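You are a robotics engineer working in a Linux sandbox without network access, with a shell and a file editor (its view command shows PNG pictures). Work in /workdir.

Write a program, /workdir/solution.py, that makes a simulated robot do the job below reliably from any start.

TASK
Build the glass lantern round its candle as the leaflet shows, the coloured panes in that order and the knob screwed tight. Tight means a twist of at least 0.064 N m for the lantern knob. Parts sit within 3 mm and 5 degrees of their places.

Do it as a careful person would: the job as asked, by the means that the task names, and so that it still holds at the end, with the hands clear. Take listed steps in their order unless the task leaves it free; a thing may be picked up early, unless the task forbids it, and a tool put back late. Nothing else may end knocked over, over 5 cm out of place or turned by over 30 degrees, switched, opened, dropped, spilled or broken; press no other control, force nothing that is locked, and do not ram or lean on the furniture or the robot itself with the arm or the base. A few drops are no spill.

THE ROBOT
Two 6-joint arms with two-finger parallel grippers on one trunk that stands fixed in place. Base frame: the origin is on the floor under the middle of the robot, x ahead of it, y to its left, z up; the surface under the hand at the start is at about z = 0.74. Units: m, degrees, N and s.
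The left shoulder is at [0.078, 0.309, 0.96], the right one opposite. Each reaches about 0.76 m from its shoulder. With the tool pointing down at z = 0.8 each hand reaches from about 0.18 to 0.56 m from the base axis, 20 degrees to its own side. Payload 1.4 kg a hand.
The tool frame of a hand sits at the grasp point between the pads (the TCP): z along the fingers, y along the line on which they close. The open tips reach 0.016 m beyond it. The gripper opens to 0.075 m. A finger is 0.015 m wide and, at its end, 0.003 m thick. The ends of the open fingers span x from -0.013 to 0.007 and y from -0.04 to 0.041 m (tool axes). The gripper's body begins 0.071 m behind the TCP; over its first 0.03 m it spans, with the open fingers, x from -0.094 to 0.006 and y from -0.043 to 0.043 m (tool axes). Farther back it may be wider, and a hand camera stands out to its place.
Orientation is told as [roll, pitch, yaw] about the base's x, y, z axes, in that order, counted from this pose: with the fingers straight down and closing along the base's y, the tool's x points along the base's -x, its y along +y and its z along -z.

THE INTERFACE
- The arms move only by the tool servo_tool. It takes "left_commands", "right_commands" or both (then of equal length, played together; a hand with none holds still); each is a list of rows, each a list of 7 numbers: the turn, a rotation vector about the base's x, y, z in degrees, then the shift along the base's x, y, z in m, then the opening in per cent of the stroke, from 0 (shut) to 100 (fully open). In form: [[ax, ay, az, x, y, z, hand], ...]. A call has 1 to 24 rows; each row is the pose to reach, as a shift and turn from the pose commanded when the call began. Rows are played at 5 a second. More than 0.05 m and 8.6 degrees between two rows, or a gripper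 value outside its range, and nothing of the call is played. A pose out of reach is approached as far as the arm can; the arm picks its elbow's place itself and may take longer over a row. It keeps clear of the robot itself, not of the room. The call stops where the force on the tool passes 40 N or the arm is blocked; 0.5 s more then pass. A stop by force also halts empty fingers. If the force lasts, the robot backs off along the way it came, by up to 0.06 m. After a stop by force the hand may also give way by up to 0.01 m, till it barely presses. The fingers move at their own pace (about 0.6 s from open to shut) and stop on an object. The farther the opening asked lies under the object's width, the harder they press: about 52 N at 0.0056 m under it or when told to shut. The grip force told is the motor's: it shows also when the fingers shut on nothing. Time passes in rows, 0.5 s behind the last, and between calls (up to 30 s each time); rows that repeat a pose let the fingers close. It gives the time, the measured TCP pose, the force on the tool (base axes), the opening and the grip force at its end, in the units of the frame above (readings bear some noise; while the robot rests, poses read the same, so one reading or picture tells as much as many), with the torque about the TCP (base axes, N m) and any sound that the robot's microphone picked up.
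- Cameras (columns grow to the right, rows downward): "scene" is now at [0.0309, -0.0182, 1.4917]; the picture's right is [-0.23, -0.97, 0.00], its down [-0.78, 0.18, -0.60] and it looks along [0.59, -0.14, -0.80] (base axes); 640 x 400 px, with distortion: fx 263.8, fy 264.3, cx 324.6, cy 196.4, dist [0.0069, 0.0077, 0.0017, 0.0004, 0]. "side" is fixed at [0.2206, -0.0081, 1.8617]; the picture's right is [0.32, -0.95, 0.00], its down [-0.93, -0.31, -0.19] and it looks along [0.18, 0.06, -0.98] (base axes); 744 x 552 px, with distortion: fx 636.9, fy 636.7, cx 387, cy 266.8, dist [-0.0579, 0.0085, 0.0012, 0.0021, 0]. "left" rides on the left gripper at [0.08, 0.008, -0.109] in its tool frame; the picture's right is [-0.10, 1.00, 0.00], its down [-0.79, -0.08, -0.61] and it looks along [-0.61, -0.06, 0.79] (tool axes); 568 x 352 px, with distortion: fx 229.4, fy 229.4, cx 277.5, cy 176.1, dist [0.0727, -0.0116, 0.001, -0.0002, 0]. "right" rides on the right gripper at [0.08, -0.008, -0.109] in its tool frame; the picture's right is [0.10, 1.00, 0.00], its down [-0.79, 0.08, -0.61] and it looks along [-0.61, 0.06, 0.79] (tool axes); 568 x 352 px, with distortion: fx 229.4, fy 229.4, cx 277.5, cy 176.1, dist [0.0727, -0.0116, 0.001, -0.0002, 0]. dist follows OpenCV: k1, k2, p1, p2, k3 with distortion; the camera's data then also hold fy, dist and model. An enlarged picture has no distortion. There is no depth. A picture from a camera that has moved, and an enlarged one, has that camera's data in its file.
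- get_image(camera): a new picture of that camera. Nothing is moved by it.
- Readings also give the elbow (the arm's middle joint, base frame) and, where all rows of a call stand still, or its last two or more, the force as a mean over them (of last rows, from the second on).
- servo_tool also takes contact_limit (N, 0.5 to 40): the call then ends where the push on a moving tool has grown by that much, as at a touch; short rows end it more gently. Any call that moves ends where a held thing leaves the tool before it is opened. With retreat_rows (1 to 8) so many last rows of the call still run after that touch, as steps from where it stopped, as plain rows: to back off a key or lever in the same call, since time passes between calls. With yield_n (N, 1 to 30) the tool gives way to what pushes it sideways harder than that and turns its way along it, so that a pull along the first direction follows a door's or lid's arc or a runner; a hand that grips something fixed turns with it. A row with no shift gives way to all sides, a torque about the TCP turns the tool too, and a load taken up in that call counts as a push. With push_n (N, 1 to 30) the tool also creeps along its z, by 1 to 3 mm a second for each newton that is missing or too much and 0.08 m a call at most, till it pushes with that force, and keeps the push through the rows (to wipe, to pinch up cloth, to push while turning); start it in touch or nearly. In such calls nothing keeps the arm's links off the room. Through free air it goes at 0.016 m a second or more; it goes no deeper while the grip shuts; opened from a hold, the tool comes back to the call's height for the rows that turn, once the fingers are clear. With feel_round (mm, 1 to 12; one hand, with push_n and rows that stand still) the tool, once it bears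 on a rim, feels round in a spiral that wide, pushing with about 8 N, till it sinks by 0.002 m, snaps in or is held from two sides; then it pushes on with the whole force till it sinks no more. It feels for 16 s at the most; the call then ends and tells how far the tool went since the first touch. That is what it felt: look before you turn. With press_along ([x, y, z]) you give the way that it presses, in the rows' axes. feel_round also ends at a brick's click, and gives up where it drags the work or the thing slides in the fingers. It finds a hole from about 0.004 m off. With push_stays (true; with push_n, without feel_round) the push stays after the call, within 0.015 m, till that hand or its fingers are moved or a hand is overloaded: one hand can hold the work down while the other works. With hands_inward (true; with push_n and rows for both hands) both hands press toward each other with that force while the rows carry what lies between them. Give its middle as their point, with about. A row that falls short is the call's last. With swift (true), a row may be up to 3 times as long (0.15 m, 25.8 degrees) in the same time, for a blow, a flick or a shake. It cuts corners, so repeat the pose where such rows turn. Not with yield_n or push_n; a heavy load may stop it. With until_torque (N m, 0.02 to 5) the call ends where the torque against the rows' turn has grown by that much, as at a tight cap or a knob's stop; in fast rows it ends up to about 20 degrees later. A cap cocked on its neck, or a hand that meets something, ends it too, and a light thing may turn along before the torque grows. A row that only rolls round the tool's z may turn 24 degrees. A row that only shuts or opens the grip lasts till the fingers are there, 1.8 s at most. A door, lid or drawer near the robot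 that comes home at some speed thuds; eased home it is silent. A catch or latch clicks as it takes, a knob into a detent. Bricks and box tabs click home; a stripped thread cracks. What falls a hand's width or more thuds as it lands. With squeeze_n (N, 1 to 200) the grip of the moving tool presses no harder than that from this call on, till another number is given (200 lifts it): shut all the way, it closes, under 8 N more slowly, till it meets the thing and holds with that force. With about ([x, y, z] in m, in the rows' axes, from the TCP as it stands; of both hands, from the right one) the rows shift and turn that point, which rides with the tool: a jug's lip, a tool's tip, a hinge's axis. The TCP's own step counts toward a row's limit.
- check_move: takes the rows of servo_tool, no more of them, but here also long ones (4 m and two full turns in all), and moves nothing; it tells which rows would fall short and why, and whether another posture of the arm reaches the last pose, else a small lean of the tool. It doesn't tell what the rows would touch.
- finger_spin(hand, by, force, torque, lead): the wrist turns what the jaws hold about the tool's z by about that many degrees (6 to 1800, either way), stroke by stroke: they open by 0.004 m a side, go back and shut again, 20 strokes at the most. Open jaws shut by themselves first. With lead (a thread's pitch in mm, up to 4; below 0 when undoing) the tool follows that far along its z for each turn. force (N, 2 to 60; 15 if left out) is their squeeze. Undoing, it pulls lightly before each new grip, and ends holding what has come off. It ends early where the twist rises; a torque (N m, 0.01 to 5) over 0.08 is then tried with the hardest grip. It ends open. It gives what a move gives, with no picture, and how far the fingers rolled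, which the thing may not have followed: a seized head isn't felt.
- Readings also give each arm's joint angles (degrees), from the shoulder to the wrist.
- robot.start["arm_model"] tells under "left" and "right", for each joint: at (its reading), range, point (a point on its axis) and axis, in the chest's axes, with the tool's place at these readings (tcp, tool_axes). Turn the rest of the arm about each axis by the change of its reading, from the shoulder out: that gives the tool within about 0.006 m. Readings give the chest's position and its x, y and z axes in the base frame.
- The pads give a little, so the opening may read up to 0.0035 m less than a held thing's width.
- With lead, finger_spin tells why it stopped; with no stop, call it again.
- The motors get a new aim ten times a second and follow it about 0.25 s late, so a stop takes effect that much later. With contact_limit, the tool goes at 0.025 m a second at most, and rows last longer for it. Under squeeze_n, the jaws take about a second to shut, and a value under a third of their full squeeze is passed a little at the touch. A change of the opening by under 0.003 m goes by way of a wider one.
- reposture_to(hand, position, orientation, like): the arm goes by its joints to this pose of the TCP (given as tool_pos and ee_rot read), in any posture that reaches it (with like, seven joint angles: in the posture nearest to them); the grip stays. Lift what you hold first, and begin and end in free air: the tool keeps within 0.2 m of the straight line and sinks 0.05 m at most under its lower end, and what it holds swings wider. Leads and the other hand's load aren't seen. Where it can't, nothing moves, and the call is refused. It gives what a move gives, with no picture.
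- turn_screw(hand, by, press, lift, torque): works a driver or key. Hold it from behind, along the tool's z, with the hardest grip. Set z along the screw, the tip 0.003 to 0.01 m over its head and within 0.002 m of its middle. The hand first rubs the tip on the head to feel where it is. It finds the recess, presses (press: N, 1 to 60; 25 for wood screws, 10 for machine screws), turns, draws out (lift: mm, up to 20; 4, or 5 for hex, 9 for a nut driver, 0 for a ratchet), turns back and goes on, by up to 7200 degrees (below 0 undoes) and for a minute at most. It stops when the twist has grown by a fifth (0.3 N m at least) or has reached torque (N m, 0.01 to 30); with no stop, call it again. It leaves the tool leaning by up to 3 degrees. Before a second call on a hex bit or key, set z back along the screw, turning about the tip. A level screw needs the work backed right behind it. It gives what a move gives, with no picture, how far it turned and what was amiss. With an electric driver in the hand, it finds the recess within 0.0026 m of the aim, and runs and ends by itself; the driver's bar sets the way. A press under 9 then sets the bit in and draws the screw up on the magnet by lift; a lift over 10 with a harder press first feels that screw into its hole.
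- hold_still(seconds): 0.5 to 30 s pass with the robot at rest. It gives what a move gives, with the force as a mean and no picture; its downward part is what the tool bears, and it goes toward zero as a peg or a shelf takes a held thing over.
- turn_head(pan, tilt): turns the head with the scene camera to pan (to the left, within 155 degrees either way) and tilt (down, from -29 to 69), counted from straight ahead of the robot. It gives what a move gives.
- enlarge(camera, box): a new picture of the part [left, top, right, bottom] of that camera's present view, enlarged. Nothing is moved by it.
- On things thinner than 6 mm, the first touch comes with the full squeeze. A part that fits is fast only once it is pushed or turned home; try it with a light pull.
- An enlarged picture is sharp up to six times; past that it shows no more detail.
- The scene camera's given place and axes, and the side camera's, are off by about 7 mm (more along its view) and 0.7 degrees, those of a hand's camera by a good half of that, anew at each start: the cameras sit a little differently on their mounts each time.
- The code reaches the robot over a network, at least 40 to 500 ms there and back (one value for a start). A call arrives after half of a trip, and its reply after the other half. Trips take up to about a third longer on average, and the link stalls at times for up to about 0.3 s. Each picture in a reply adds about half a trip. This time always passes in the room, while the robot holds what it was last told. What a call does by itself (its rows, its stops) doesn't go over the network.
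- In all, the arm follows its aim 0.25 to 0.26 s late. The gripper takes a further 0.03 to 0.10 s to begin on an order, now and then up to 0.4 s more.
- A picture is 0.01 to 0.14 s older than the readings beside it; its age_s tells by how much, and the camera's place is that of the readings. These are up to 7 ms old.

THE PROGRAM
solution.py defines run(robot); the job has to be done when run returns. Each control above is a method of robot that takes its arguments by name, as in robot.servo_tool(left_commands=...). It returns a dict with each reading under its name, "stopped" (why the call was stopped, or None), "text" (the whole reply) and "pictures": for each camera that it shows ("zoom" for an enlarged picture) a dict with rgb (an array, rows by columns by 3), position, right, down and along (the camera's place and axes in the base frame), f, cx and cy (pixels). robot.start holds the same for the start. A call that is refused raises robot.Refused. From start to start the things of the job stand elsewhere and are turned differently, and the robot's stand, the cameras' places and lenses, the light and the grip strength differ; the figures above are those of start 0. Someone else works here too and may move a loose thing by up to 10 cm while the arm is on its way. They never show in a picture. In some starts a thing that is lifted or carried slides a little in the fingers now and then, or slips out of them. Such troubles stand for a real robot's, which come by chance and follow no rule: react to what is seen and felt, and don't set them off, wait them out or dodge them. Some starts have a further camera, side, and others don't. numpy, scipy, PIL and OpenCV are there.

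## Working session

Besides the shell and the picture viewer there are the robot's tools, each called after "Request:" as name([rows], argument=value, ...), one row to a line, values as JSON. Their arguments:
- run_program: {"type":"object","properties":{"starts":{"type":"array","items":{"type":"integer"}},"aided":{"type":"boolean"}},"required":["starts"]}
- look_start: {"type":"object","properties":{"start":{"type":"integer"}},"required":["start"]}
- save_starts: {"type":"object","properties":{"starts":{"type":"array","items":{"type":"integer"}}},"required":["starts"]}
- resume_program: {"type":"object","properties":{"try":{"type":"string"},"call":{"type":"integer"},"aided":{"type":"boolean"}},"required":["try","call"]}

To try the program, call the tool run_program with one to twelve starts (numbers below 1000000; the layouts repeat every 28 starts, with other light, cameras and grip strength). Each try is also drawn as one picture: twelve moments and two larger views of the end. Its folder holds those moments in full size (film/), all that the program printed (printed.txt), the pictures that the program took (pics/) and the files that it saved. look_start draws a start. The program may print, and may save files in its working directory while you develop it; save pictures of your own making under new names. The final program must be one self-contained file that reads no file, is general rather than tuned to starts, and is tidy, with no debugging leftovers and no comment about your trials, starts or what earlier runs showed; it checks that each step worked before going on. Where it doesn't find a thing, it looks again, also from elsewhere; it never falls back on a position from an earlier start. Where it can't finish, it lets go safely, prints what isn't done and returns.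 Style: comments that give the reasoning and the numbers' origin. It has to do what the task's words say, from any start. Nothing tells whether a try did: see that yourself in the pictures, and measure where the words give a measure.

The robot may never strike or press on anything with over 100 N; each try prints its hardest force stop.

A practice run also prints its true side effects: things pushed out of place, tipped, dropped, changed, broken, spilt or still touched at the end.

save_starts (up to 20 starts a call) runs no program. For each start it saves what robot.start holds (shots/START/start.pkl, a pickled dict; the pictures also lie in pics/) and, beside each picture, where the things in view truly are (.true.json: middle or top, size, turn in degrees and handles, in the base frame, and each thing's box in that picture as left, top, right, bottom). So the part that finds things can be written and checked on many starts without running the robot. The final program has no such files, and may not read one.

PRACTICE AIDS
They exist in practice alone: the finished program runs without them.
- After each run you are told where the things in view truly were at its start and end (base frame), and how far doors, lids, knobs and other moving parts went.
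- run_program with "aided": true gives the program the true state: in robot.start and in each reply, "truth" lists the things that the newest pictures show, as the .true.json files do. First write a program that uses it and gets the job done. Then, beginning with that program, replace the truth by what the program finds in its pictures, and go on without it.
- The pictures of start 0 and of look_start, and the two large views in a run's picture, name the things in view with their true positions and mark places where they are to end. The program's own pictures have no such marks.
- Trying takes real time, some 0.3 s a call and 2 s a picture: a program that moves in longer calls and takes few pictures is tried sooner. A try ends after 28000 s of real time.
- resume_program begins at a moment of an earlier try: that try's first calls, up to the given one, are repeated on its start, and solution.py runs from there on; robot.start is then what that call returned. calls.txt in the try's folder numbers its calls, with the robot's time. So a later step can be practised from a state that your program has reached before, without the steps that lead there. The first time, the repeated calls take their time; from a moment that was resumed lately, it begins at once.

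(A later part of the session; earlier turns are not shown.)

```bash
cd /workdir; cat src/50_arm.py; cat src/70_kit.py
```

```text
# ---------------------------------------------------------------- an arm

class Trouble(Exception):
    """A step did not go as meant."""


# Properties of this kind of arm, from comparing commands, readings and pictures.
PLAY = 0.165 * DEG                                    # the first joint's gear play, each way
STIFFNESS = np.array([80, 80, 80, 10, 10, 10])        # N m per radian
LAG = np.array([0.3, 0.8, 0.55, 0.45, 0.25, 0.15]) * DEG       # by friction, after a slow move
SCATTER = np.array([0.05, 0.15, 0.15, 0.1, 0.09, 0.1]) * DEG   # of where a joint comes to rest
SAG = np.array([0, 0.75, 1.2, 1.8, 3.5, 0]) * DEG     # of the links, per metre of the hand's lever
WANDER = np.array([0.07, 0.04, 0.04, 0.06, 0.06, 0.06]) * DEG  # what all that leaves unexplained
# Moves that surely get past friction and play: upward, and of the joints that don't pitch.
HOP = 25 * MM
SWING = np.array([0.8, 0, 0, 0, 1.2, 1.2]) * DEG


def eased(length):
    """Shares of a way of so many full rows, starting softly and dying away:
    soft joints ring after a sudden stop and then stick anywhere."""
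    for count in range(3, 999):
        rows = np.arange(count)
        steps = np.minimum(1, np.minimum(0.4 * 2.0 ** rows, 0.03 * 2.4 ** rows[::-1]))
        if steps.sum() >= length:
            return np.cumsum(steps) / steps.sum()


def resampled(path, marks, wanted):
    return np.stack([np.interp(wanted, marks, column) for column in np.transpose(path)], -1)


class Arm:
    """Postures and poses here are the true ones as far as they are known;
    only motors and command are in the robot's own terms."""

    def __init__(self, robot, belief, hand):
        self.robot, self.hand, self.reply = robot, hand, robot.start
        self.other = None
        self.in_step = False
        self.motors = self.command = read_joints(robot.start, hand)
        self.lag = LAG.copy()
        self.forget_spot()
        self.slack = 0.0
        self.opening = self.width = STROKE
        self.load = None
        self.root = Frame(belief, None, pose(p=shoulder(hand)), spread((0.4, 0.8, 0.1), (11, 6, 6)))
        self.zero = Unknown(belief, np.zeros(6), np.array([0.6, 0.6, 0.6, 3, 3, 3]) * DEG)
        self.sag = Unknown(belief, SAG, 0.7 * SAG)
        self.wander = Unknown(belief, np.zeros(6), WANDER)
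        self.mount = inv(forward(hand, self.motors)) @ camera_pose(robot.start["pictures"][hand])
        self.camera = Frame(belief, self, self.mount, spread(0.35, 3))

    def forget_spot(self):
        """What makes up for friction is learnt anew at each spot."""
        self.trim = np.zeros(6)    # added to the commands of plain moves
        self.lead = np.zeros(6)    # the same for landings
        self.landings = np.zeros(6)
        self.pitch = None

    def error(self, q):
        """How far the links stand from the motors, and the levers of the hand's weight."""
        lever = levers(self.hand, q, np.array([-44, 0, -96]) * MM)    # about where that weight acts
        return self.zero.value + self.wander.value + self.sag.value * lever, lever

    @property
    def joints(self):
        return self.motors + self.error(self.motors + self.zero.value)[0] + self.slack * np.eye(6)[0]

    @property
    def stand(self):
        return self.root.value @ pose(p=-shoulder(self.hand))

    @property
    def pose(self):
        return self.frames(self.joints)[-1]

    def frames(self, q):
        return [self.stand @ F for F in link_frames(self.hand, q)]

    def posture(self, T):
        return inverse(self.hand, inv(self.stand) @ T)

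    def room(self, q):
        return joint_room(q - self.zero.value)

    def screws(self):
        """How the tool moves in the room with each joint."""
        return np.array([adjoint(F)[:, k] for F, k in zip(self.frames(self.joints), JOINT_AXES)]).T

    def sensitivity(self):
        J, screws = self.root.sensitivity(), self.screws()
        J[:, self.zero.slot] = J[:, self.wander.slot] = screws
        J[:, self.sag.slot] = screws * self.error(self.joints)[1]
        return J

    def note(self, reply):
        """Takes in a new reading. The first link stays behind until its play is used up."""
        self.reply, self.width, motors = reply, reply[self.hand + "_width"], read_joints(reply, self.hand)
        moved = motors - self.motors
        self.slack = np.clip(self.slack - moved[0], -PLAY, PLAY)
        self.motors = motors
        keep = np.exp(-norm(moved) / (25 * DEG) - min(abs(moved[0]) / DEG, 0.5))
        self.wander.reset(self.wander.value * keep, WANDER, keep)

    def play(self, commands, **options):
        """Plays joint commands as rows. None may be out of range: that would cut the call short."""
        commands = np.clip(commands, JOINT_MIN + DEG, JOINT_MAX - DEG)
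        for some in np.split(commands, range(24, len(commands), 24)):
            start, strain = forward(self.hand, self.command), self.command - self.motors
            rows = [np.r_[turn_vector(T[:3, :3] @ start[:3, :3].T) / DEG,
                          T[:3, 3] - start[:3, 3], 100 * self.opening / STROKE].tolist()
                    for T in forward(self.hand, some)]
            reply = self.robot.servo_tool(**{self.hand + "_commands": rows}, **options)
            for arm in (self, self.other):    # a waiting arm creeps by up to 2 mm a minute
                arm.note(reply)
            self.command, stopped = some[-1], self.reply["stopped"]
            if stopped or "out of reach" in self.reply["text"]:
                self.command, self.in_step = self.motors + (0 if stopped else strain), False
                raise Trouble(f"the {self.hand} arm {stopped or 'fell short'}")
            if self.load and not self.holds(self.load):
                raise Trouble(f"the {self.load.name} has left the fingers")

    def get_in_step(self):
        """Rows count from the robot's last aim, which is only guessed at the start
        and after a call was cut short. In free air, this sets it outright."""
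        T = forward(self.hand, self.command)
        angles = Rotation.from_matrix(T[:3, :3] @ TOOL_DOWN).as_euler("xyz", degrees=True)
        with suppress(self.robot.Refused):
            self.note(self.robot.reposture_to(hand=self.hand, position=T[:3, 3].tolist(), orientation=angles.tolist(),
                                              like=list(self.reply[self.hand + "_joint angles"])))
            self.in_step = True

    def rows(self, path, pace):
        """The path cut into rows; pace is the most that the tool goes in one."""
        path = resampled(path, np.arange(len(path)), np.arange(16 * len(path) - 15) / 16)
        T = forward(self.hand, path)
        # A row of 30 mm is paired with one of 7 degrees, which is inside the robot's limits.
        turns = norm(np.diff(T[:, :3, :3], axis=0), axis=(1, 2)) / np.sqrt(2) * 30 * MM / (7 * DEG)
        marks = np.r_[0, np.cumsum(np.maximum(norm(np.diff(T[:, :3, 3], axis=0), axis=1), turns))]
        return resampled(path, marks, eased(marks[-1] / pace) * marks[-1])

    def drive(self, path, pace):
        self.play(self.rows([self.command, *path], pace))

    def order(self, postures):
        """The command that would bring the arm to a posture if there were no friction."""
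        if np.any(self.room(postures) < -2.9 * DEG):
            raise Trouble(f"out of the {self.hand} arm's reach")
        command = postures - self.error(postures)[0]
        if self.load:
            centre = apply(self.load.value, self.load.shape.middle)
            command -= self.load.weight * levers(self.hand, postures, centre) / STIFFNESS
        return command

    def follow(self, path, pace=30 * MM):
        self.drive(self.order(np.array(path)) + self.trim, pace)

    def learn(self, posture, share):
        """Makes up in later commands for a share of what the last one fell short of the posture."""
        self.trim += share * (posture - self.joints).clip(-2 * DEG, 2 * DEG)

    def line(self, start, end):
        """Postures that take the tool straight from one pose to another."""
        twist = to_twist(inv(start) @ end)
        count = int(max(norm(twist[3:]) / (6 * MM), norm(twist[:3]) / (3 * DEG))) + 2
        return self.posture(np.array([start @ from_twist(twist * s) for s in np.linspace(0, 1, count)]))

    def glide(self, T, pace=10 * MM):
        self.follow(self.line(self.pose, T)[1:], pace)

    def pursue(self, T, pace=5 * MM):
        """Like glide, but it keeps the strain that is on the joints, so each call that falls short pushes harder."""
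        self.drive(self.command + self.order(self.line(self.pose, T)[1:]) - self.order(self.joints), pace)

    def miss(self, goal, point, slack):
        """How far point, a pose that rides with the tool, is from goal in units
        of slack, and how far it goes with each joint."""
        here = inv(self.pose @ point)
        return to_twist(here @ goal) / slack, adjoint(here) @ self.screws() / slack[:, None]

    def descent(self, point):
        """Turns of the pitching joints per metre that point sinks straight down. The tool
        pitches a little with it, so that none of the three is slow enough to stick. That
        pitch is kept for the spot, since the lag changes sides with a joint's direction."""
        J = jacobian(self.hand, self.joints, point[:3, 3])[3:, 1:4]
        outward = turn(UP * self.joints[0])[:, 0]
        pitches = np.linspace(-2, 2, 17)
        ways = np.linalg.solve([outward @ J, J[2], np.ones(3)], [0 * pitches, 0 * pitches - 1, pitches]).T
        if self.pitch is None:
            briskness = (np.abs(ways) * HOP / LAG[1:4]).min(1).clip(0, 3.5)
            self.pitch = np.argmax(briskness - 0.1 * np.abs(pitches))
        return np.r_[0, ways[self.pitch], 0, 0]

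    def land(self, goal, point, slack):
        """Hops up and comes down with point on goal. Sticking joints make no small steps, but
        the same way down repeats to some 0.5 mm. Joints 1, 5 and 6 swing back and forth at the
        top if that gains more than their scatter loses; else friction holds them still."""
        miss, J = self.miss(goal, point, slack)
        choices = []
        for moving in product((0, 1), [1], [1], [1], (0, 1), (0, 1)):
            step = np.linalg.lstsq(J * moving, miss, rcond=None)[0]
            choices.append((norm(miss - J @ step) ** 2 + norm(J * moving * SCATTER) ** 2, moving, step))
        _, moving, step = min(choices)
        end, swing, down = self.joints + step, SWING * moving, HOP * self.descent(point)
        self.lead = np.where(self.landings, self.lead, self.lag * np.sign(down + SWING))
        order = np.where(moving, self.order(end) + self.lead, self.command)
        rows = [*self.rows([self.command, order - down - swing], 15 * MM)]
        if swing.any():
            rows += [order - down - share * swing for share in (0.6, 0.25, 0.08, 0)]
        # The last rows let it creep to a halt before it is read.
        self.play([*rows, *self.rows([order - down, order], 4 * MM), order, order])
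        if moving[0]:
            self.slack = -PLAY
        self.landings += moving
        self.lead += moving / self.landings.clip(1.3, 3) * (end - self.joints).clip(-DEG, DEG)
        self.lag += 0.1 * ((self.lead * np.sign(down + SWING)).clip(0, 2 * LAG) - self.lag) * moving

    def dip(self, depth, point):
        self.drive([self.command + depth * self.descent(point)], 4 * MM)

    def grip(self, opening, **options):
        self.opening = min(opening, STROKE)
        self.play([self.command], **options)

    def holds(self, part):
        """The pads give, so the opening reads up to 3.5 mm under the width."""
        return max(part.width - 4.5 * MM, 1 * MM) < self.width < part.width + 2 * MM


# ---------------------------------------------------------------- the kit

IN_SLOT = spread((2, 0.2, 0.5), (1, 0.5, 0.3))    # how loosely a pane stands in its holder


class Part(Thing):
    """A thing that the hands move. Sizes go in as mm.

    width    between the fingers
    weight   in N, from how far the arm sags under it
    spots    where the pads may go, the best first
    marks    where it enters its sockets (x, y), and depth how far
    slack    how far it may be off and still enter: turns in degrees, shifts
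    short    how high over its seat it is let go, because the fingers get no lower
    """

    def __init__(self, belief, name, shape, width, weight, spots, depth=0, slack=(2, (0.9, 0.9, 2)),
                 marks=((0, 0),), sockets=(), short=0):
        super().__init__(belief, name, shape, sockets)
        self.width, self.opening, self.weight = width * MM, (width + 18) * MM, weight
        self.marks, self.depth, self.short = at_height(marks, 0), depth * MM, short * MM
        self.slack = spread(*slack) * [1, 1, 1 if shape.symmetry else 10, 1, 1, 1]
        choices = np.array([(*spot, tilt) for spot in spots for tilt in range(0, 81, 5)]) * [MM, MM, MM, DEG]
        self.grips = np.array([pose(turn([0, -tilt, 0]) @ TOOL_DOWN, spot) @ pose(p=-PAD)
                               for *spot, tilt in choices])
        # At a tilt of 15 degrees the hand's camera sees most; a low grip outlasts a slide.
        self.merits = 1 - np.abs(choices - [*choices[0, :3], 15 * DEG]) @ [2, 0, 12, 0.15]
        self.home = None                # the parent and the pose that it was taken from
        self.host = self.seat = None    # the thing that it goes into, and its pose there
        self.seated = False

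    @property
    def held(self):
        return isinstance(self.parent, Arm)

    @property
    def target(self):
        return self.host.pose @ self.seat

    def rests(self):
        """The ways in which it can be picked off the table: standing, or fallen on its side."""
        lying = pose(turn([0, 90 * DEG, 0]), (-self.shape.middle[2], 0, self.width / 2))
        return [np.eye(4)] * (self.shape.symmetry == 0 or self.width > 25 * MM) + [lying]


class Kit(Scene):
    """The lantern's parts, and finding them."""

    def __init__(self, robot):
        super().__init__(robot)
        belief, corners = self.belief, rectangle(PITCH)
        self.post_holder = Thing(belief, "post holder", block_shape(210, 52, 24),
                                 [(x, 0, 24) for x in (-81, -27, 27, 81)])
        self.pane_holder = Thing(belief, "pane holder", block_shape(170, 120, 28),
                                 [(x, y, 28) for y in (-47, 47) for x in (-60, -20, 20, 60)])
        # The base is taken by the wall between its recess and one of its sides.
        self.base = Part(belief, "base", base_shape(), 51.5, 1, [(0, 50, 24), (0, -50, 24)],
                         sockets=[(x, y, BASE_TOP) for x, y in [(0, 0), *corners]])
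        self.cup = Part(belief, "cup", cup_shape(), 47, 0.6, [(0, 0, 24)], 16, sockets=[(0, 0, 32)], short=6)
        self.candle = Part(belief, "candle", candle_shape(), 38, 0.7, [(0, 0, 48)], 27.5, (2, (1.3, 1.3, 2)))
        grooves = [(x, y, POST_TOP) for x, y in ((8, 0), (0, 8), (-8, 0), (0, -8))]
        self.posts = [Part(belief, f"post {k + 1}", post_shape(), 20, 0.4, [(0, 0, 112)], TENON,
                           (1.5, (0.9, 0.9, 2)), sockets=grooves + [(0, 0, POST_TOP + 10)]) for k in range(4)]
        self.panes = [Part(belief, colour + " pane", pane_shape(colour), PANE[1], 0.9,
                           [(0, 0, 95), (20, 0, 103), (30, 0, 108), (20, 0, 114)], 125,
                           ((1.2, 0.8, 0.5), (0.7, 0.5, 2)), [(-47, 0), (47, 0)])
                      for colour in ("blue", "green", "yellow", "red")]
        self.roof = Part(belief, "roof", roof_shape(), 33, 3, [(0, 0, 55)], 10, ((1, 1, 0.7), (1, 1, 2)),
                         corners, [(0, 0, STUD_TOP)])
        self.knob = Part(belief, "knob", knob_shape(), 28, 0.7, [(0, 0, 16)], STUD_TOP - CHIMNEY_TOP,
                         (2, (0.7, 0.7, 2)))
        for part in self.parts:
            part.host = self.roof if part is self.knob else self.base
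        for part, z in ((self.cup, 10), (self.candle, 14.5), (self.roof, 151), (self.knob, CHIMNEY_TOP)):
            part.seat = placed(0, 0, z * MM)
        for post, pane in zip(self.posts, self.panes):    # they lean, but their feet stay
            post.rattle, pane.rattle = spread(3, (0.5, 0.5, 0.2)), spread((2.5, 0.5, 1), (1.5, 1, 0.5))

    @property
    def parts(self):
        """In the leaflet's order."""
        return [self.cup, self.candle, *self.posts, *self.panes, self.roof, self.knob]

    def search(self, thing, rests=(np.eye(4),)):
        """Finds a thing with the head, else with each hand from over the table."""
        if self.find(thing, "scene", rests):
            return
        for arm, x in product(self.arms.values(), (0.5, 0.35)):
            focus = np.array([x, self.table[:, 1].mean() + 0.15 * SIDE[arm.hand], TABLE + 0.1])
            postures, eyes = self.viewpoints(arm, focus, 60 * MM)
            if len(postures) and not arm.load:
                self.travel(arm, postures[eyes[:, 2].argmax()])
                found = self.find(thing, arm.hand, rests)
                self.park(arm)
                if found:
                    return
        raise Trouble(f"the {thing.name} is not to be seen")

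    def review(self):
        """Checks that what stands loose on the table is still in its place. Returns what isn't."""
        loose = [thing for thing in (self.base, self.pane_holder, self.post_holder, *self.parts)
                 if thing.parent is None]
        known = [thing for thing in loose if thing.known]
        for thing, seen in zip(known, self.look("scene", known)):
            thing.known = seen or self.look("scene", [thing])[0] is not False
        return [thing for thing in loose if not thing.known]

    def survey(self):
        """Finds everything, the large things first, so that they aren't taken for small ones."""
        self.park_both()
        self.overview()
        for thing in (self.roof, self.base, self.pane_holder, self.post_holder):
            self.search(thing)
        for k, (post, pane) in enumerate(zip(self.posts, self.panes)):
            post.parent, pane.parent = self.post_holder, self.pane_holder
            post.reset(placed(post.parent.sockets[k, 0], 0, 9 * MM), spread((0.3, 0.3, 2), 0.5))
            pane.reset(placed(pane.parent.sockets[k, 0], 0, 8 * MM, 90 * DEG), IN_SLOT)
            post.known = pane.known = True
        for thing in (self.candle, self.cup, self.knob):
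            self.search(thing)
        self.read_colours()
        for arm in self.arms.values():
            self.calibrate(arm, self.base)
            self.park(arm)

    def read_colours(self):
        """Gives each pane the slot whose upper part shows most of its colour."""
        self.look("scene", self.panes)
        view = self.picture("scene", np.concatenate([pane.hull for pane in self.panes]))
        face = np.mgrid[-45:46:5, 0:1, 70:120:5].reshape(3, -1).T * MM
        slots = [view.index(view.pixels(apply(inv(self.cameras["scene"].pose) @ pane.pose, face)))
                 for pane in self.panes]
        votes = np.array([[view.mask(pane.shape.colour)[slot].mean() for slot in slots] for pane in self.panes])
        order = max(permutations(range(4)), key=lambda order: votes[range(4), order].sum())
        for pane, T in zip(self.panes, [self.panes[k].value for k in order]):
            pane.reset(T, IN_SLOT)
```

```bash
cd /workdir; cat src/60_scene.py
```

```text
# ---------------------------------------------------------------- the scene

class Thing(Frame):
    def __init__(self, belief, name, shape, sockets=()):
        super().__init__(belief, None, np.eye(4), np.zeros(6))
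        self.name, self.shape = name, shape
        self.known = False
        self.rattle = spread(2, 3)    # how far a nudge moves it on its parent
        count = shape.symmetry or 24
        self.turns = np.array([placed(0, 0, 0, 2 * np.pi * k / count) for k in range(count)])
        self.sockets = np.reshape(sockets, (-1, 3)) * MM    # where other parts enter it

    @property
    def hull(self):
        return apply(self.pose, self.shape.hull)

    def rides_on(self, arm):
        return self.parent is arm or isinstance(self.parent, Thing) and self.parent.rides_on(arm)

    def unsettle(self, degrees, mm):
        """Allows that it has turned and slid on its level so much."""
        root = adjoint(pose(self.pose[:3, :3].T)) * spread((0, 0, degrees), (mm, mm, 0))
        self.loosen(root @ root.T)

    def likest(self, T, other):
        """Of the poses that look like T, the one nearest to the other."""
        return max(T @ self.turns, key=lambda turned: (turned * other)[:3, :3].sum())

    def jolt(self):
        """Covariance of what a slide in the fingers or a nudge may do to its pose."""
        if isinstance(self.parent, Arm):
            root = adjoint(inv(self.value) @ pose(p=PAD)) * spread((1, 4, 1), (3, 0.7, 3))
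            return root @ root.T + np.diag(spread(0, (0, 0, 8)) ** 2)
        return np.diag((self.rattle if self.parent else spread((0, 0, 4), (5, 5, 0))) ** 2)


def way_out(start, scale, clearance, random):
    """The end of a 5 cm leg that gains room fastest, if start is tight: the hand strays by up to 10 mm."""
    room = clearance(start[None])[0]
    if room > 20 * MM:
        return start
    legs = random.normal(size=(300, len(start)))
    legs *= 50 * MM / norm(legs, axis=1)[:, None] / scale
    gains = np.min([(clearance(start + share * legs) - room) / share ** 0.5 for share in (0.25, 0.5, 1)], 0)
    return start + legs[gains.argmax()] * (gains.max() > 0)


def shortest_way(start, goal, scale, clearance, margin, random):
    """A few straight legs from start to goal, or None. scale turns the coordinates into
    metres. The way keeps margin clear, except where it leaves and nears its two ends."""
    ends = np.array([start, goal])
    at_ends = clearance(ends) - 2 * MM

    def spare(points):
        away = norm((points[:, None] - ends) * scale, axis=2)
        return clearance(points) - np.minimum(margin, (at_ends + 0.08 * away).min(1))

    def free(a, b):
        return spare(np.linspace(a, b, int(norm((b - a) * scale) / (10 * MM)) + 2)).min() >= 0

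    if free(start, goal):
        return ends
    count = 500
    nodes = start + random.uniform(-0.1, 1.1, (count, 1)).clip(0, 1) * (goal - start)
    nodes += random.normal(size=nodes.shape) * random.uniform(0.005, 0.12, (count, 1)) / scale
    nodes = np.r_[ends, nodes[spare(nodes) > 3 * MM][:120]]
    lengths = norm((nodes[:, None] - nodes) * scale, axis=2) + 0.03    # a corner costs 3 cm
    checked = set()
    for _ in range(700):
        before = dijkstra(lengths, indices=1, return_predecessors=True)[1]
        if before[0] < 0:
            break
        way = [0]
        while way[-1] != 1:
            way.append(before[way[-1]])
        for leg in zip(way, way[1:]):
            if leg not in checked and not free(*nodes[list(leg)]):
                lengths[leg] = lengths[leg[::-1]] = np.inf
                break
            checked.add(leg)
        else:
            return nodes[way]
    return None


class Scene:
    """The robot and the things round it: seeing them, and moving clear of them."""

    SEEN = 0.5    # a fit of the right thing has 0.6 to 0.95 of its samples on edges
    JOINT_SCALE = np.array([0.5, 0.4, 0.35, 0.25, 0.2, 0.12])    # metres moved per radian

    def __init__(self, robot):
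        self.robot, self.belief = robot, Belief()
        self.random = np.random.default_rng(0)
        self.lenses = robot.start["pictures"]
        self.arms = {hand: Arm(robot, self.belief, hand) for hand in SIDE}
        self.arms["right"].other, self.arms["left"].other = self.arms["left"], self.arms["right"]
        self.cameras = {hand: arm.camera for hand, arm in self.arms.items()}
        self.cameras["scene"] = Frame(self.belief, None, camera_pose(self.lenses["scene"]),
                                      spread(0.7, (7, 7, 10)))
        self.trunk = trunk_shape()
        self.leaflet = Thing(self.belief, "leaflet", leaflet_shape())

    @property
    def things(self):
        return [thing for thing in self.belief.unknowns if isinstance(thing, Thing) and thing.known]

    # ------------------------------------------------------------ seeing

    def blinds(self, but=None, without=None):
        """A function that tells which points in the room are hidden from an eye.
        The glass is so dark that only other glass shows well through it."""
        solids = [(thing.shape, inv(thing.pose), 0.7 * MM) for thing in self.things
                  if thing is not but and not (but and but.shape.glass and thing.shape.glass)]
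        arms = [arm for arm in self.arms.values() if arm is not without]
        solids += [(finger_shape(arm.width), inv(arm.pose), 1.5 * MM) for arm in arms]
        balls = np.concatenate([link_balls(arm.frames(arm.joints)) for arm in arms]) * [1, 1, 1, 1.2]

        def hidden(eye, points):
            rays, centres = points - eye, balls[:, :3] - eye
            nearest = (rays @ centres.T / (rays ** 2).sum(1)[:, None]).clip(0, 1)
            through = norm(nearest[..., None] * rays[:, None] - centres, axis=2) < balls[:, 3]
            result = (through & (norm(centres, axis=1) > 30 * MM)).any(1)    # not its own housing
            for shape, into, grow in solids:
                result |= shape.hides(apply(into, eye), apply(into, points), grow)
            return result

        return hidden

    def picture(self, camera, focus, border=5 * MM):
        """An enlarged picture of the points in focus; None if they are out of view."""
        lens, points = self.lenses[camera], apply(inv(self.cameras[camera].pose), focus)
        points = points[points[:, 2] > 0.5 * norm(points, axis=1)]
        if not len(points):
            return None
        size = np.array(lens["rgb"].shape[1::-1])
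        flat = points[:, :2] / points[:, 2:]
        bulge = 1 + lens.get("dist", [0])[0] * (flat ** 2).sum(1, keepdims=True)
        pixels = flat * bulge * lens["f"] + [lens["cx"], lens["cy"]]
        scale = lens["f"] / points[:, 2].mean()
        low, high = np.clip([pixels.min(0) - border * scale, pixels.max(0) + border * scale], 0, size)
        if (high - low).min() < 4:
            return None
        # At most six times, and at most 4 pixels a millimetre: beyond, edges look rounded.
        half = size / 2 * np.clip(max(*(high - low + 4) / size, scale * MM / 4), 1 / 6, 1)
        middle = np.clip((low + high) / 2, half, size - half)
        box = np.rint(np.r_[middle - half, middle + half]).astype(int).tolist()
        return View(self.robot.enlarge(camera=camera, box=box)["pictures"]["zoom"])

    def try_fit(self, camera, view, thing, extra=0):
        frame, hidden = self.cameras[camera], self.blinds(thing)
        T = frame.pose
        return fit(thing.shape, view, inv(T) @ thing.pose, thing.doubt(frame) + extra,
                   lambda points: hidden(T[:3, 3], apply(T, points)), self.random)

    def look(self, camera, things, focus=None):
        """Measures the things in one picture. Returns for each True, False
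        (it isn't where it should be) or None (that place doesn't show)."""
        frame = self.cameras[camera]
        doubt = np.sqrt(np.trace(things[0].doubt(frame)[3:, 3:]))
        focus = np.concatenate([thing.hull for thing in things]) if focus is None else focus
        view = self.picture(camera, focus, 5 * MM + 1.5 * doubt)
        verdicts = []
        for thing in things:
            result = view and self.try_fit(camera, view, thing)
            if result and result.quality < 0.96:
                # It may have moved since it was last seen. That is believed if it
                # mends a good share of the samples that found no edge.
                moved = self.try_fit(camera, view, thing, thing.jolt())
                gain = min(0.08, 0.35 * (1 - result.quality)) + 4 / len(result.good)
                if moved and moved.quality > max(0.7, result.quality + gain):
                    thing.loosen(thing.jolt())
                    result = moved
            seen = result and bool(result.quality > self.SEEN)
            verdicts.append(seen if seen or (result and len(result.good) > 40) else None)
            if verdicts[-1]:
                thing.observe(frame, result.pose, result.information)
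        return verdicts

    def overview(self):
        """Finds the blue table and the leaflet on it."""
        whole = self.picture("scene", block_shape(800, 1100, 270).hull + [0.55, 0, TABLE])
        blue = cv2.morphologyEx(whole.mask("table").astype(np.uint8), cv2.MORPH_OPEN, np.ones((3, 3)))
        contours = cv2.findContours(blue, cv2.RETR_EXTERNAL, cv2.CHAIN_APPROX_SIMPLE)[0]
        if not contours:
            raise Trouble("no table in sight")
        largest = max(map(cv2.contourArea, contours))    # what stands on it may cut it in pieces
        pixels = np.concatenate([c[:, 0] for c in contours if cv2.contourArea(c) > 0.03 * largest])
        head = self.cameras["scene"].pose
        rays = np.c_[(pixels - whole.centre) / whole.f, np.ones(len(pixels))] @ head[:3, :3].T
        outline = head[:3, 3] + rays * (TABLE - head[2, 3]) / rays[:, 2:]
        self.table = cv2.boxPoints(cv2.minAreaRect(outline[:, :2].astype(np.float32)))
        # The leaflet is only kept clear of, so a rough place will do.
        for T in sweep(self.leaflet.shape, whole, head, np.eye(4), whole.mask("pale"), self.on_table)[:1]:
            self.leaflet.value, self.leaflet.known = T, True

    def on_table(self, points):
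        """How far inside the table's rim the points are."""
        sides = np.roll(self.table, -1, 0) - self.table
        inward = sides[:, ::-1] * [-1, 1] / norm(sides, axis=1)[:, None]
        return ((points[..., None, :2] - self.table) * inward).sum(-1).min(-1)

    def find(self, thing, camera, rests=(np.eye(4),)):
        """Searches the whole table for a thing, which may lie in any of the ways in rests."""
        before, thing.known, thing.parent = thing.pose, False, None
        view = self.picture(camera, np.c_[np.linspace(self.table, np.roll(self.table, 2, 0), 9).reshape(-1, 2),
                                          np.full(36, TABLE)], 20 * MM)
        if view is None:
            return False
        T = self.cameras[camera].pose
        wanted = view.mask(thing.shape.colour).astype(np.uint8)
        for known in self.things:
            if known.parent is not thing:
                outline = view.pixels(apply(inv(T), known.hull)).astype(np.int32)
                cv2.fillConvexPoly(wanted, cv2.convexHull(outline), 0)
        for rest in rests:
            for candidate in sweep(thing.shape, view, T, rest, wanted, self.on_table):
                thing.reset(thing.likest(candidate, before), spread(0.05, 0.1))
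                thing.unsettle(3, max(3, thing.shape.radius / 14 / MM))
                if self.look(camera, [thing])[0]:
                    thing.known = True
                    return True
        thing.value = before
        return False

    # ------------------------------------------------------------ moving

    def gaps(self, arm, postures, opening, load=None, alone=False):
        """For each posture, the least gap to anything else: of the arm's links, and of its fingers with
        the points of a load (in the tool's frame); alone, as if the other arm were out of the way."""
        frames = arm.frames(postures)
        links = link_balls(frames) + [0, 0, 0, 5 * MM]    # their corners stand out of the balls
        balls = [links, carried(frames[-1], finger_balls(opening))]
        if load is not None:
            balls.append(carried(frames[-1], np.c_[load, np.zeros(len(load))]))
        balls = np.concatenate(balls, 1)
        gaps = balls[..., 2] - TABLE
        solids = [(thing.shape, thing.pose) for thing in self.things if not thing.rides_on(arm)]
        for shape, T in solids + [(self.trunk, placed(0, 0, TABLE))]:
            near = norm(balls[..., :3] - apply(T, shape.middle), axis=-1) < shape.radius + balls[..., 3] + 0.06
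            if near.any():
                gaps[near] = np.minimum(gaps[near], shape.distance(apply(inv(T), balls[near][:, :3])))
        if not alone:
            other = arm.other
            frames = other.frames(other.joints)
            theirs = np.r_[link_balls(frames), carried(frames[-1], finger_balls(other.width)[::3])]
            apart = norm(balls[:, ::2, None, :3] - theirs[:, :3], axis=-1) - theirs[:, 3]
            # 25 mm more between the arms, or the robot's own guard would stop the move.
            gaps[:, ::2] = np.minimum(gaps[:, ::2], apart.min(-1) - 25 * MM)
        return np.stack([some.min(1) for some in np.split(gaps - balls[..., 3], [links.shape[1]], 1)], 1)

    def clearance(self, arm, postures, opening, load=None):
        """The least of the gaps; a joint's end counts like an obstacle, at 4 mm a degree."""
        return np.fmin(self.gaps(arm, postures, opening, load).min(1), (arm.room(postures) / DEG + 3) * 4 * MM)

    def travel(self, arm, posture):
        arm.order(posture)
        load = arm.load and apply(arm.load.value, arm.load.shape.hull)

        def clearance(postures):
            return self.clearance(arm, postures, max(arm.width, arm.opening), load)

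        ends = [way_out(end, self.JOINT_SCALE, clearance, self.random) for end in (arm.joints, posture)]
        for margin in np.array([25, 20, 15, 10, 6, 6]) * MM:
            way = shortest_way(*ends, self.JOINT_SCALE, clearance, margin, self.random)
            if way is not None:
                arm.forget_spot()
                arm.follow([*way, posture])
                arm.learn(posture, 0.7)
                return
        raise Trouble(f"no clear way for the {arm.hand} arm")

    def park(self, arm):
        """Folds the arm out to its own side, where it hides nothing from the head."""
        posture = np.array([60 * SIDE[arm.hand], -15, 10, -25, 0, 0]) * DEG
        if norm(arm.joints - posture) > 10 * DEG:
            self.travel(arm, posture)
        if not arm.in_step:
            arm.get_in_step()

    def park_both(self):
        with suppress(Trouble):    # the other arm may have to go first
            self.park(self.arms["left"])
        self.park(self.arms["right"])
        self.park(self.arms["left"])

    def viewpoints(self, arm, focus, margin):
        """Clear postures in which the hand's camera has the point before it, past
        the fingertips, and where the camera then is."""
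        postures = self.random.uniform([-45, -30, -45, -110, -50, -70], [45, 60, 60, -10, 50, 70],
                                       (20000, 6)) * DEG
        postures[:, 0] += np.arctan2(*(focus - shoulder(arm.hand))[1::-1])
        cameras = arm.frames(postures)[-1] @ arm.camera.value
        x, y, z = np.einsum("nij,ni->jn", cameras[:, :3, :3], focus - cameras[:, :3, 3])
        fitting = np.flatnonzero((np.abs(z - 0.27) < 0.1) & (np.abs(x) < 0.4 * z)
                                 & (np.abs(y + 0.42 * z) < 0.12 * z))[:200]
        fitting = fitting[self.clearance(arm, postures[fitting], STROKE) > margin]
        return postures[fitting], cameras[fitting, :3, 3]

    def watch(self, arm, points, doubts, slack):
        """Puts a hand where its camera tells most about the points. doubts are their
        covariances, and slack takes an error into units of what is allowed."""
        hidden = self.blinds(without=arm)
        postures, eyes = self.viewpoints(arm, points.mean(0), 30 * MM)
        merits = []
        for posture, eye in zip(postures, eyes):
            rays = (points - eye) / norm(points - eye, axis=1)[:, None]
            # A picture places a point to about 0.2 mm across the line of sight.
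            told = (np.eye(3) - rays[:, None] * rays[..., None]) / (0.2 * MM) ** 2
            gain = (doubts - inv(inv(doubts) + told))[~hidden(eye, points - 15 * MM * rays)].sum(0)
            merits.append(np.trace(slack @ gain @ slack.T) / (1 + 0.05 * norm(posture - arm.joints))
                          / (1 + norm(points.mean(0) - eye)))
        for k in np.argsort(merits)[:-4:-1]:
            with suppress(Trouble):    # there may be no way to the best one
                if merits[k]:
                    self.travel(arm, postures[k])
                    return True
        return False

    def calibrate(self, arm, thing):
        """Looks at one thing from postures as unlike as can be, which tells the joints' errors apart."""
        used = []
        for margin in (60 * MM, 35 * MM, 35 * MM):
            postures, _ = self.viewpoints(arm, thing.hull.mean(0), margin)
            if len(postures):
                unlike = norm(postures[:, None] - used, axis=2).min(1) if used else -norm(postures[:, 4:], axis=1)
                used.append(postures[unlike.argmax()])
                self.travel(arm, used[-1])
                self.look(arm.hand, [thing])
```

```bash
cd /workdir; cat src/80_plan.py; cat dev/wrap.py dev/build.sh
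```

```text
# ---------------------------------------------------------------- planning
# A hand keeps its tilt from taking a part to seating it, and reaches little at the
# height of the posts' tops. "Ease" is 1 with room all round and under 0 where it can't.

EASY = 0.65
SPOT_SCALE = np.array([1, 1, 0.1])    # of x, y and yaw: the base's corners go 0.1 m per radian
# Of links and fingers in the grip, before it and lifted. Only the grip is met to a millimetre.
AMPLE_GAPS = np.array([[14, 3.5], [14, 12], [14, 12]]) * MM
HEADROOM = 38 * MM                    # over a socket's mouth, for the hops


def stand_off(tool):
    """Where the open fingers are clear of the part that they hold at that pose."""
    return shifted(tool @ pose(p=(0, 0, -20 * MM)), 40 * MM * UP)


def standing(spots):
    """Poses on the table for rows of x, y and yaw."""
    spots = np.asarray(spots)
    T = np.tile(placed(0, 0, TABLE), (len(spots), 1, 1))
    T[:, :3, :3], T[:, :2, 3] = Rotation.from_rotvec(np.outer(spots[:, 2], UP)).as_matrix(), spots[:, :2]
    return T


def spot_of(thing):
    return np.r_[thing.pose[:2, 3], heading(thing.pose)]


def best_of(options):
    return max(options, key=lambda option: option[0])


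class Planner(Kit):
    @contextmanager
    def supposing(self):
        """Inside, the things may be put anywhere in thought."""
        real = [(thing, dict(vars(thing))) for thing in self.things]
        yield
        for thing, state in real:
            vars(thing).update(state)

    def ease(self, arm, tools, opening, lift):
        """How well the hand gets to each of the tool poses, and from there lift higher."""
        postures = arm.posture(np.stack([tools, stand_off(tools), shifted(tools, UP * lift)], -3))
        ease = np.minimum(arm.room(postures).min(-1) / (15 * DEG), 1)
        reached = ease > 0
        if reached.any():
            gaps = self.gaps(arm, postures[reached].reshape(-1, 6), opening, alone=True).reshape(-1, 3, 2)
            share = ((gaps - [0, 1 * MM]) / AMPLE_GAPS).min((1, 2))
            ease[reached] *= np.sign(share) * np.abs(share).clip(0, 1) ** 0.5
        return ease

    def setting_ease(self, arm, part, grips, T=None):
        """The ease of setting the part in its seat, or down at T, for each of its turns and each grip."""
        if T is not None:
            return self.ease(arm, (T @ part.turns)[:, None] @ grips, part.opening, HEADROOM)
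        tools = (shifted(part.target, part.short * UP) @ part.turns)[:, None] @ grips
        ease = self.ease(arm, tools, part.opening, part.depth + HEADROOM)
        if part is self.knob:    # it must go on clockwise from there, by 60 degrees or better 120
            onward = np.minimum.accumulate([np.roll(ease, k, 0) for k in range(9)])
            ease = np.where(onward[4] > 0, onward[4:].clip(0).mean(0), -1)
        return ease

    def best_turn(self, arm, tools, ease):
        """Among equally easy tool poses, the one with the straightest wrist."""
        return np.argmax(ease - 0.05 * np.nan_to_num(norm(arm.posture(tools)[:, 4:], axis=1)))

    def plan(self, part, T=None):
        """The ease, arm and grip with which the part is best taken to its seat, or to T."""
        options = []
        for arm in self.arms.values():
            tools = (part.pose @ part.turns)[:, None] @ part.grips
            take = self.ease(arm, tools, part.opening, 50 * MM)
            both = take.max(0)
            can = both > 0
            both[can] = np.minimum(both[can], self.setting_ease(arm, part, part.grips[can], T).max(0))
            g = np.argmax(both * part.merits)
            grip = part.turns[self.best_turn(arm, tools[:, g], take[:, g])] @ part.grips[g]
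            options.append((both[g] * part.merits[g], arm, grip))
        return best_of(options)

    def share_out_corners(self):
        """The far corners come first, so that no hand has to reach over a standing
        post, and each gets the post that is best taken there."""
        seats = [placed(x * MM, y * MM, (BASE_TOP - TENON) * MM) for x, y in rectangle(PITCH)]
        hand = min(SIDE, key=lambda hand: norm(self.post_holder.pose[:3, 3] - shoulder(hand)))
        seats.sort(key=lambda seat: -norm((self.base.pose @ seat)[:3, 3] - shoulder(hand)))
        for k, seat in enumerate(seats):
            for post in self.posts[k:]:
                post.seat = seat
            self.posts[k:] = sorted(self.posts[k:], key=lambda post: -self.plan(post)[0])

    def share_out_sides(self, first):
        """The base looks alike from all four sides, so the leaflet's ring may begin at any."""
        for pane in self.panes:
            side = first + PANES_FROM_ABOVE.index(pane.shape.colour)
            pane.seat = placed(0, 0, 0, side * np.pi / 2) @ placed(0, PITCH / 2 * MM, BASE_TOP * MM)

    def build_in_thought(self, parts, least):
        """Seats the parts in turn and gives the ease of the hardest, if that is over least."""
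        ease = 1
        for part in parts:
            if ease > least:
                ease = min(ease, self.plan(part)[0])
            part.parent, part.value = part.host, part.seat
        return ease

    def best_ring(self, least=0):
        """The ease of the hardest pane, and the side where the ring begins for that."""
        options = []
        for first in range(4):
            with self.supposing():
                self.share_out_sides(first)
                options.append((self.build_in_thought(self.panes, least), first))
            least = max(least, options[-1][0])
        return best_of(options)

    def outlook(self, T, least):
        """The ease of the hardest of the large parts with the base at T, if that is over least."""
        with self.supposing():
            self.base.value, self.knob.known = T, False
            self.build_in_thought(self.parts[:6], 1)
            ease = self.best_ring(least)[0]
            return min(ease, self.plan(self.roof)[0]) if ease > least else ease

    def elbow_room(self, part, spots, others):
        """The gap between the part at each of the spots and each of the other things."""
        rim = carried(standing(spots), part.shape.hull[part.shape.hull[:, 2] < 8 * MM] * [1, 1, 0] + 8 * MM * UP)
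        gaps = [thing.shape.distance(apply(inv(thing.pose), rim)) for thing in others]
        return np.min(gaps + [self.on_table(rim) + 10 * MM], 2)

    def stations(self, movable):
        """Ways along which the base can slide, first to where a hand best reaches over all its
        sides; each with those of the movable things that stand in it."""
        steps = np.mgrid[-26:5, -16:19, -10:11].reshape(3, -1).T * 10 * MM
        steps = steps[np.argsort(norm(steps, axis=1))]
        spots = spot_of(self.base) + steps / SPOT_SCALE
        fixed = [thing for thing in self.things if thing.parent is None and thing not in [self.base, *movable]]
        gaps = self.elbow_room(self.base, spots, fixed).min(0)
        free = gaps >= min(6 * MM, gaps[0])
        spots, tree = spots[free], KDTree(steps[free])
        met = self.elbow_room(self.base, spots, movable)[:-1] < 10 * MM
        toll = 1 + (12 * MM / gaps[free].clip(3 * MM)) ** 2 + 3 * met.sum(0)
        graph = tree.sparse_distance_matrix(tree, 18 * MM, output_type="coo_matrix").multiply(toll)
        lengths, before = dijkstra(graph, indices=0, return_predecessors=True)
        arm = min(self.arms.values(), key=lambda arm: norm(self.pane_holder.pose[:3, 3] - shoulder(arm.hand)))
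        room = np.full(len(spots), 20 * DEG)
        for pane in self.panes:
            tools = standing(spots)[:, None, None] @ (pane.seat @ pane.turns)[:, None] @ pane.grips[23:32:2]
            both = [arm.room(arm.posture(shifted(tools, UP * z))) for z in (0, pane.depth + HEADROOM)]
            room = np.minimum(room, np.min(both, 0).max((1, 2)))
        merit = room - 0.5 * norm(spots[:, :2] - shoulder(arm.hand)[:2], axis=1) - 0.3 * lengths
        for _ in range(40):
            way = [merit.argmax()]
            if np.isfinite(merit.max()):
                while way[0]:
                    way.insert(0, before[way[0]])
                yield spots[way], [thing for thing, hit in zip(movable, met[:, way].any(1)) if hit]
            merit[norm((spots - spots[way[-1]]) * SPOT_SCALE, axis=1) < 22 * MM] = -np.inf

    def handle(self, way):
        """The ease, arm and grip with which the base is best drawn along the way."""
        base, options = self.base, []
        upright = base.grips[:, 2, 2] < -np.cos(36 * DEG)    # else no finger fits in the recess
        grips = (base.turns[:, None] @ base.grips[upright]).reshape(-1, 4, 4)
        with self.supposing():
            base.known = False
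            for arm in self.arms.values():
                tools = standing([*way[::3], way[-1]])[:, None] @ grips
                ease = self.ease(arm, tools, base.opening, HOP).min(0)
                ease *= np.tile(base.merits[upright], len(base.turns))
                g = self.best_turn(arm, base.pose @ grips, ease)
                options.append((ease[g], arm, grips[g]))
        return best_of(options)

    def can_slide(self, way, met):
        with self.supposing():
            for part in met:
                ease, part.value = self.plan_aside(part, way)
                if ease < EASY / 2:
                    return False
            return self.handle(way)[0] > EASY / 3

    def plan_station(self, enough):
        """The way along which the base is best moved, unless the ease is enough as it stands, and what must
        first get out of that way. A move has to gain a tenth, and as much again for each thing set aside."""
        best, choice = max(self.outlook(self.base.pose, 0), 0), (None, [])
        for way, met in self.stations([self.cup, self.candle, self.knob]) if best < enough else ():
            if best > EASY:
                break
            worth = 0.9 ** (1 + len(met))
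            ease = worth * self.outlook(standing(way)[-1], best / worth)
            if ease > best and self.can_slide(way, met):
                best, choice = ease, (way, met)
        return choice

    def vacant(self, part, T):
        others = [thing for thing in self.things if thing.parent is None and thing is not part]
        return bool(self.elbow_room(part, [[*T[:2, 3], heading(T)]], others).min() > 3 * MM)

    def free_spots(self, part, way):
        """Poses on the table, off the base's way, where the part has room; near and roomy ones first."""
        spots = np.mgrid[0.25:0.62:0.02, -0.46:0.46:0.02, 0:1].reshape(3, -1).T + [0, 0, heading(part.pose)]
        others = [thing for thing in self.things if thing.parent is None and thing is not part]
        gaps = self.elbow_room(part, spots, others).min(0)
        with self.supposing():
            for T in standing(way):
                self.base.value = T
                gaps = np.minimum(gaps, self.elbow_room(part, spots, [self.base])[0])
        order = np.argsort(norm(spots - spot_of(part), axis=1) - 8 * np.minimum(gaps, 45 * MM))
        return standing(spots[order[gaps[order] > 18 * MM]])

    def plan_aside(self, part, way):
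        """The ease and the pose of a free spot to which the part can be taken now, and from
        which it can be taken to its seat in its turn, once the base has gone the way."""
        best = 0, None
        for T in self.free_spots(part, way):
            with self.supposing():
                self.base.value, part.value = standing(way)[-1], T
                self.build_in_thought(self.parts[:self.parts.index(part)], 1)
                later = self.plan(part)[0]
            if later > best[0]:
                best = best_of([best, (min(later, self.plan(part, T)[0]), T)])
            if best[0] > 0.8 * EASY:
                break
        return best

# ================= debugging wrapper (not part of the final program)
import os, sys, pickle, time, types, traceback
cv2.setNumThreads(1)
np.set_printoptions(precision=2, suppress=True, linewidth=200)
class D: calls=0; t=0; n=0; fits=[]; truth=[]; log=None; view=None; pic=None; job=None
def say(*a):
    if D.log is None: os.makedirs('dbg',exist_ok=True); D.log=open('log.txt','w',buffering=1)
    print('%d t%.0f'%(D.calls,D.t),*a,file=D.log)
def tw(T): d=to_twist(T); return '[%.1f %.1f %.1f | %.1f %.1f %.1f]'%(*d[:3]/DEG,*d[3:]/MM)
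class Proxy:
    def __init__(s,r): s.r=r; s.start=r.start; s.Refused=r.Refused
    def __getattr__(s,name):
        f=getattr(s.r,name)
        def g(**k):
            D.calls+=1
            r=f(**k)
            D.t=r.get('time',D.t) or D.t
            if 'zoom' in r.get('pictures',{}): D.pic=r['pictures']['zoom']; D.truth=r.get('truth') or []
            else:
                odd=[l for l in r['text'].split('\n') if not l.startswith(('left_','right_','time','chest','head')) and l.strip()]
                txt=' / '.join(odd)
                if r['stopped'] or txt not in D.__dict__.get('common',()): say('   ROBOT',name,r['stopped'],txt[:300]) if (r['stopped'] or any(w in txt.lower() for w in ('sound','heard','click','thud','crack','reach','short','micro'))) else None
            return r
        return g
def _draw(view,fits):
    im=view.rgb.copy()
    for f in fits:
        for p,g in zip(f.pixels,f.good): cv2.circle(im,tuple(np.rint(p*16).astype(int)),9,(0,255,0) if g else (255,0,255),-1,cv2.LINE_AA,4)
    return im
_pic,_try,_look=Scene.picture,Scene.try_fit,Scene.look
def picture_(s,camera,*a,**k):
    v=_pic(s,camera,*a,**k); D.view=v; D.fits=[]
    if v: cv2.imwrite('dbg/%04d.jpg'%D.calls,v.rgb[...,::-1],[1,92])
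    return v
def try_(s,camera,view,thing,*a):
    E=inv(s.cameras[camera].pose)@thing.pose
    r=_try(s,camera,view,thing,*a)
    q=D.fits[-1][1] if a else 0
    if a and not (r and r.quality>max(.7,q.quality+min(.08,.35*(1-q.quality))+4/len(q.good))): return r
    D.fits.append((thing,r,E,'JUMP-' if a else '')); return r
def look_(s,camera,things,*a,**k):
    v=_look(s,camera,things,*a,**k)
    if D.view:
        cv2.imwrite('dbg/%04d.jpg'%D.calls,_draw(D.view,{t:f for t,f,*_ in D.fits if f}.values())[...,::-1],[1,88])
        say('  look',camera,*['%s:%s'%(j+t.name.replace(' ','_'),f and '%.2f/%d%s'%(f.quality,len(f.good),tw(inv(E)@f.pose))) for t,f,E,j in D.fits])
    return v
Scene.picture,Scene.try_fit,Scene.look=picture_,try_,look_
_follow=Arm.follow
def follow_(s,path,*a,**k):
    try: return _follow(s,path,*a,**k)
    finally:
        W=s.frames(np.array(path)[-1])[-1]
        say('  move',s.hand[0],(s.pose[:3,3]/MM).round().astype(int),'err',((s.pose[:3,3]-W[:3,3])/MM).round(1),'dq',(s.joints-np.array(path)[-1])/DEG,'w%.1f'%(s.width/MM),'F',getattr(s,'reply',{}).get(s.hand+'_ft_force'),'Tz',getattr(s,'reply',{}).get(s.hand+'_ft_torque',[0]*3)[2])
Arm.follow=follow_
_land=Arm.land
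def land_(s,goal,point,*a):
    n=s.landings.copy(); _land(s,goal,point,*a); say('  land',''.join(str(j+1) if s.landings[j]>n[j] else '.' for j in range(6)),tw(inv(goal)@s.pose@point),'trim',(s.trim/DEG).round(1))
Arm.land=land_
_pursue=Arm.pursue
def pursue_(s,T,*a):
    _pursue(s,T,*a); say('  pursue',s.hand[0],(s.pose[:3,3]/MM).round().astype(int),'err',((s.pose[:3,3]-T[:3,3])/MM).round(1),(turn_vector(s.pose[:3,:3]@T[:3,:3].T)/DEG).round(1),'F',s.reply[s.hand+'_ft_force'],s.reply[s.hand+'_ft_torque'])
Arm.pursue=pursue_
class _P(pickle.Pickler):
    def persistent_id(s,o):
        if isinstance(o,Proxy): return 'robot'
        if isinstance(o,(type,types.FunctionType)) and globals().get(getattr(o,'__name__',''))is o and o.__module__==Arm.__module__: return o.__name__
def checkpoint(job,what=''):
    with open('dbg/ck%04d.pkl'%D.calls,'wb') as f: _P(f,2).dump(job)
    say('CHECKPOINT',what)
def restore(path,robot):
    class U(pickle.Unpickler):
        def persistent_load(s,k): return robot if k=='robot' else globals()[k]
    D.calls=int(path[-8:-4]); old=U(open(path,'rb')).load()
    new=Job(types.SimpleNamespace(start=pickle.load(open('/workdir/shots/0/start.pkl','rb'))))
    pairs=list(zip(old.belief.unknowns,new.belief.unknowns))+[(old.arms[h],new.arms[h]) for h in SIDE]
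    for o,n in pairs:
        for k,v in n.__dict__.items():
            if k not in o.__dict__ or (isinstance(o,Thing) and k not in('belief','slot','value','parent','known','seat','seated','name','home','host')): setattr(o,k,v)
    old.arms['left'].other,old.arms['right'].other=old.arms['right'],old.arms['left']
    for k,v in new.__dict__.items():
        if k not in old.__dict__: setattr(old,k,v)
    return old
def traced(cls,name,ck=False):
    f=getattr(cls,name)
    def g(s,*a,**k):
        what=' '.join([name]+[getattr(x,'name',None) or x.hand for x in a if isinstance(x,(Thing,Arm))])
        checkpoint(s,what) if ck else say('>',what)
        try: return f(s,*a,**k)
        except Trouble as e:
            if not getattr(e,'told',0): e.told=1; say('TROUBLE in',what,':',e)
            raise
    setattr(cls,name,g)
RESUME=None
def main(robot): _run(robot)
_run=globals().get('run')
def run(robot):
    say('start'); t=time.process_time()
    try: main(Proxy(robot))
    except Exception: say(traceback.format_exc()); print('CRASH',traceback.format_exc()[-300:])
    say('END cpu %.0f'%(time.process_time()-t))
_take,_sight,_height=Job.take,Job.sight,Job.height
def take_(s,part,ease,arm,grip):
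    say('> take',arm.hand,part.name,'ease %.2f tilt %.0f'%(ease,np.arccos(-grip[2,2])/DEG),'pad',apply(grip,PAD)/MM,'q',(arm.posture(part.pose@grip)/DEG).round()); return _take(s,part,ease,arm,grip)
def sight_(s,part,*a,**k):
    r=_sight(s,part,*a,**k); g,gs=s.goal(part); say('  off',tw(inv(g)@part.pose),'mis %.2f'%s.misplaced(part),'sd',np.sqrt(np.diag(part.doubt(gs[0])))/spread(1,1)); return r
def height_(s,part):
    r=_height(s,part); m='  at '+tw(inv(s.goal(part)[0])@part.pose)+(' F%s'%part.parent.reply[part.parent.hand+'_ft_force'] if isinstance(part.parent,Arm) else '')
    if m!=D.__dict__.get('last'): say(m); D.last=m
    return r
Job.take,Job.sight,Job.height=take_,sight_,height_
for n in ('fit_part','enter','screw','make_room','recover'): traced(Job,n,True)
for n in ('lower','let_go','locate','shift_base','set_aside','put_back','put_down','search','survey'): traced(Job,n)
_dip=Arm.dip
def dip_(s,d,*a):
    if d>0: say('  peck')
    _dip(s,d,*a)
Arm.dip=dip_
_build=Job.build
def build_(s):
    _build(s)
    if not s.robot.start.get('truth'): return
    s.picture('scene',np.concatenate([p.hull for p in s.parts+[s.base]]))
    tr=D.truth if isinstance(D.truth,list) else D.truth.get('things')
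    pickle.dump(tr,open('endtruth.pkl','wb'))
Job.build=build_
_step=Arm.get_in_step
def step_(s):
    m=s.motors.copy(); _step(s); say('  in_step',s.hand,s.in_step,'moved',(s.motors-m)/DEG,'strain',(s.command-s.motors)/DEG)
Arm.get_in_step=step_
#!/bin/bash
# build.sh [final] | [extra files...]
cd /workdir
if [ "$1" = final ]; then cat src/*.py > solution.py; else cat src/*.py dev/wrap.py "$@" > solution.py; fi
python3 -c "import ast;ast.parse(open('solution.py').read())" && wc -l solution.py
```

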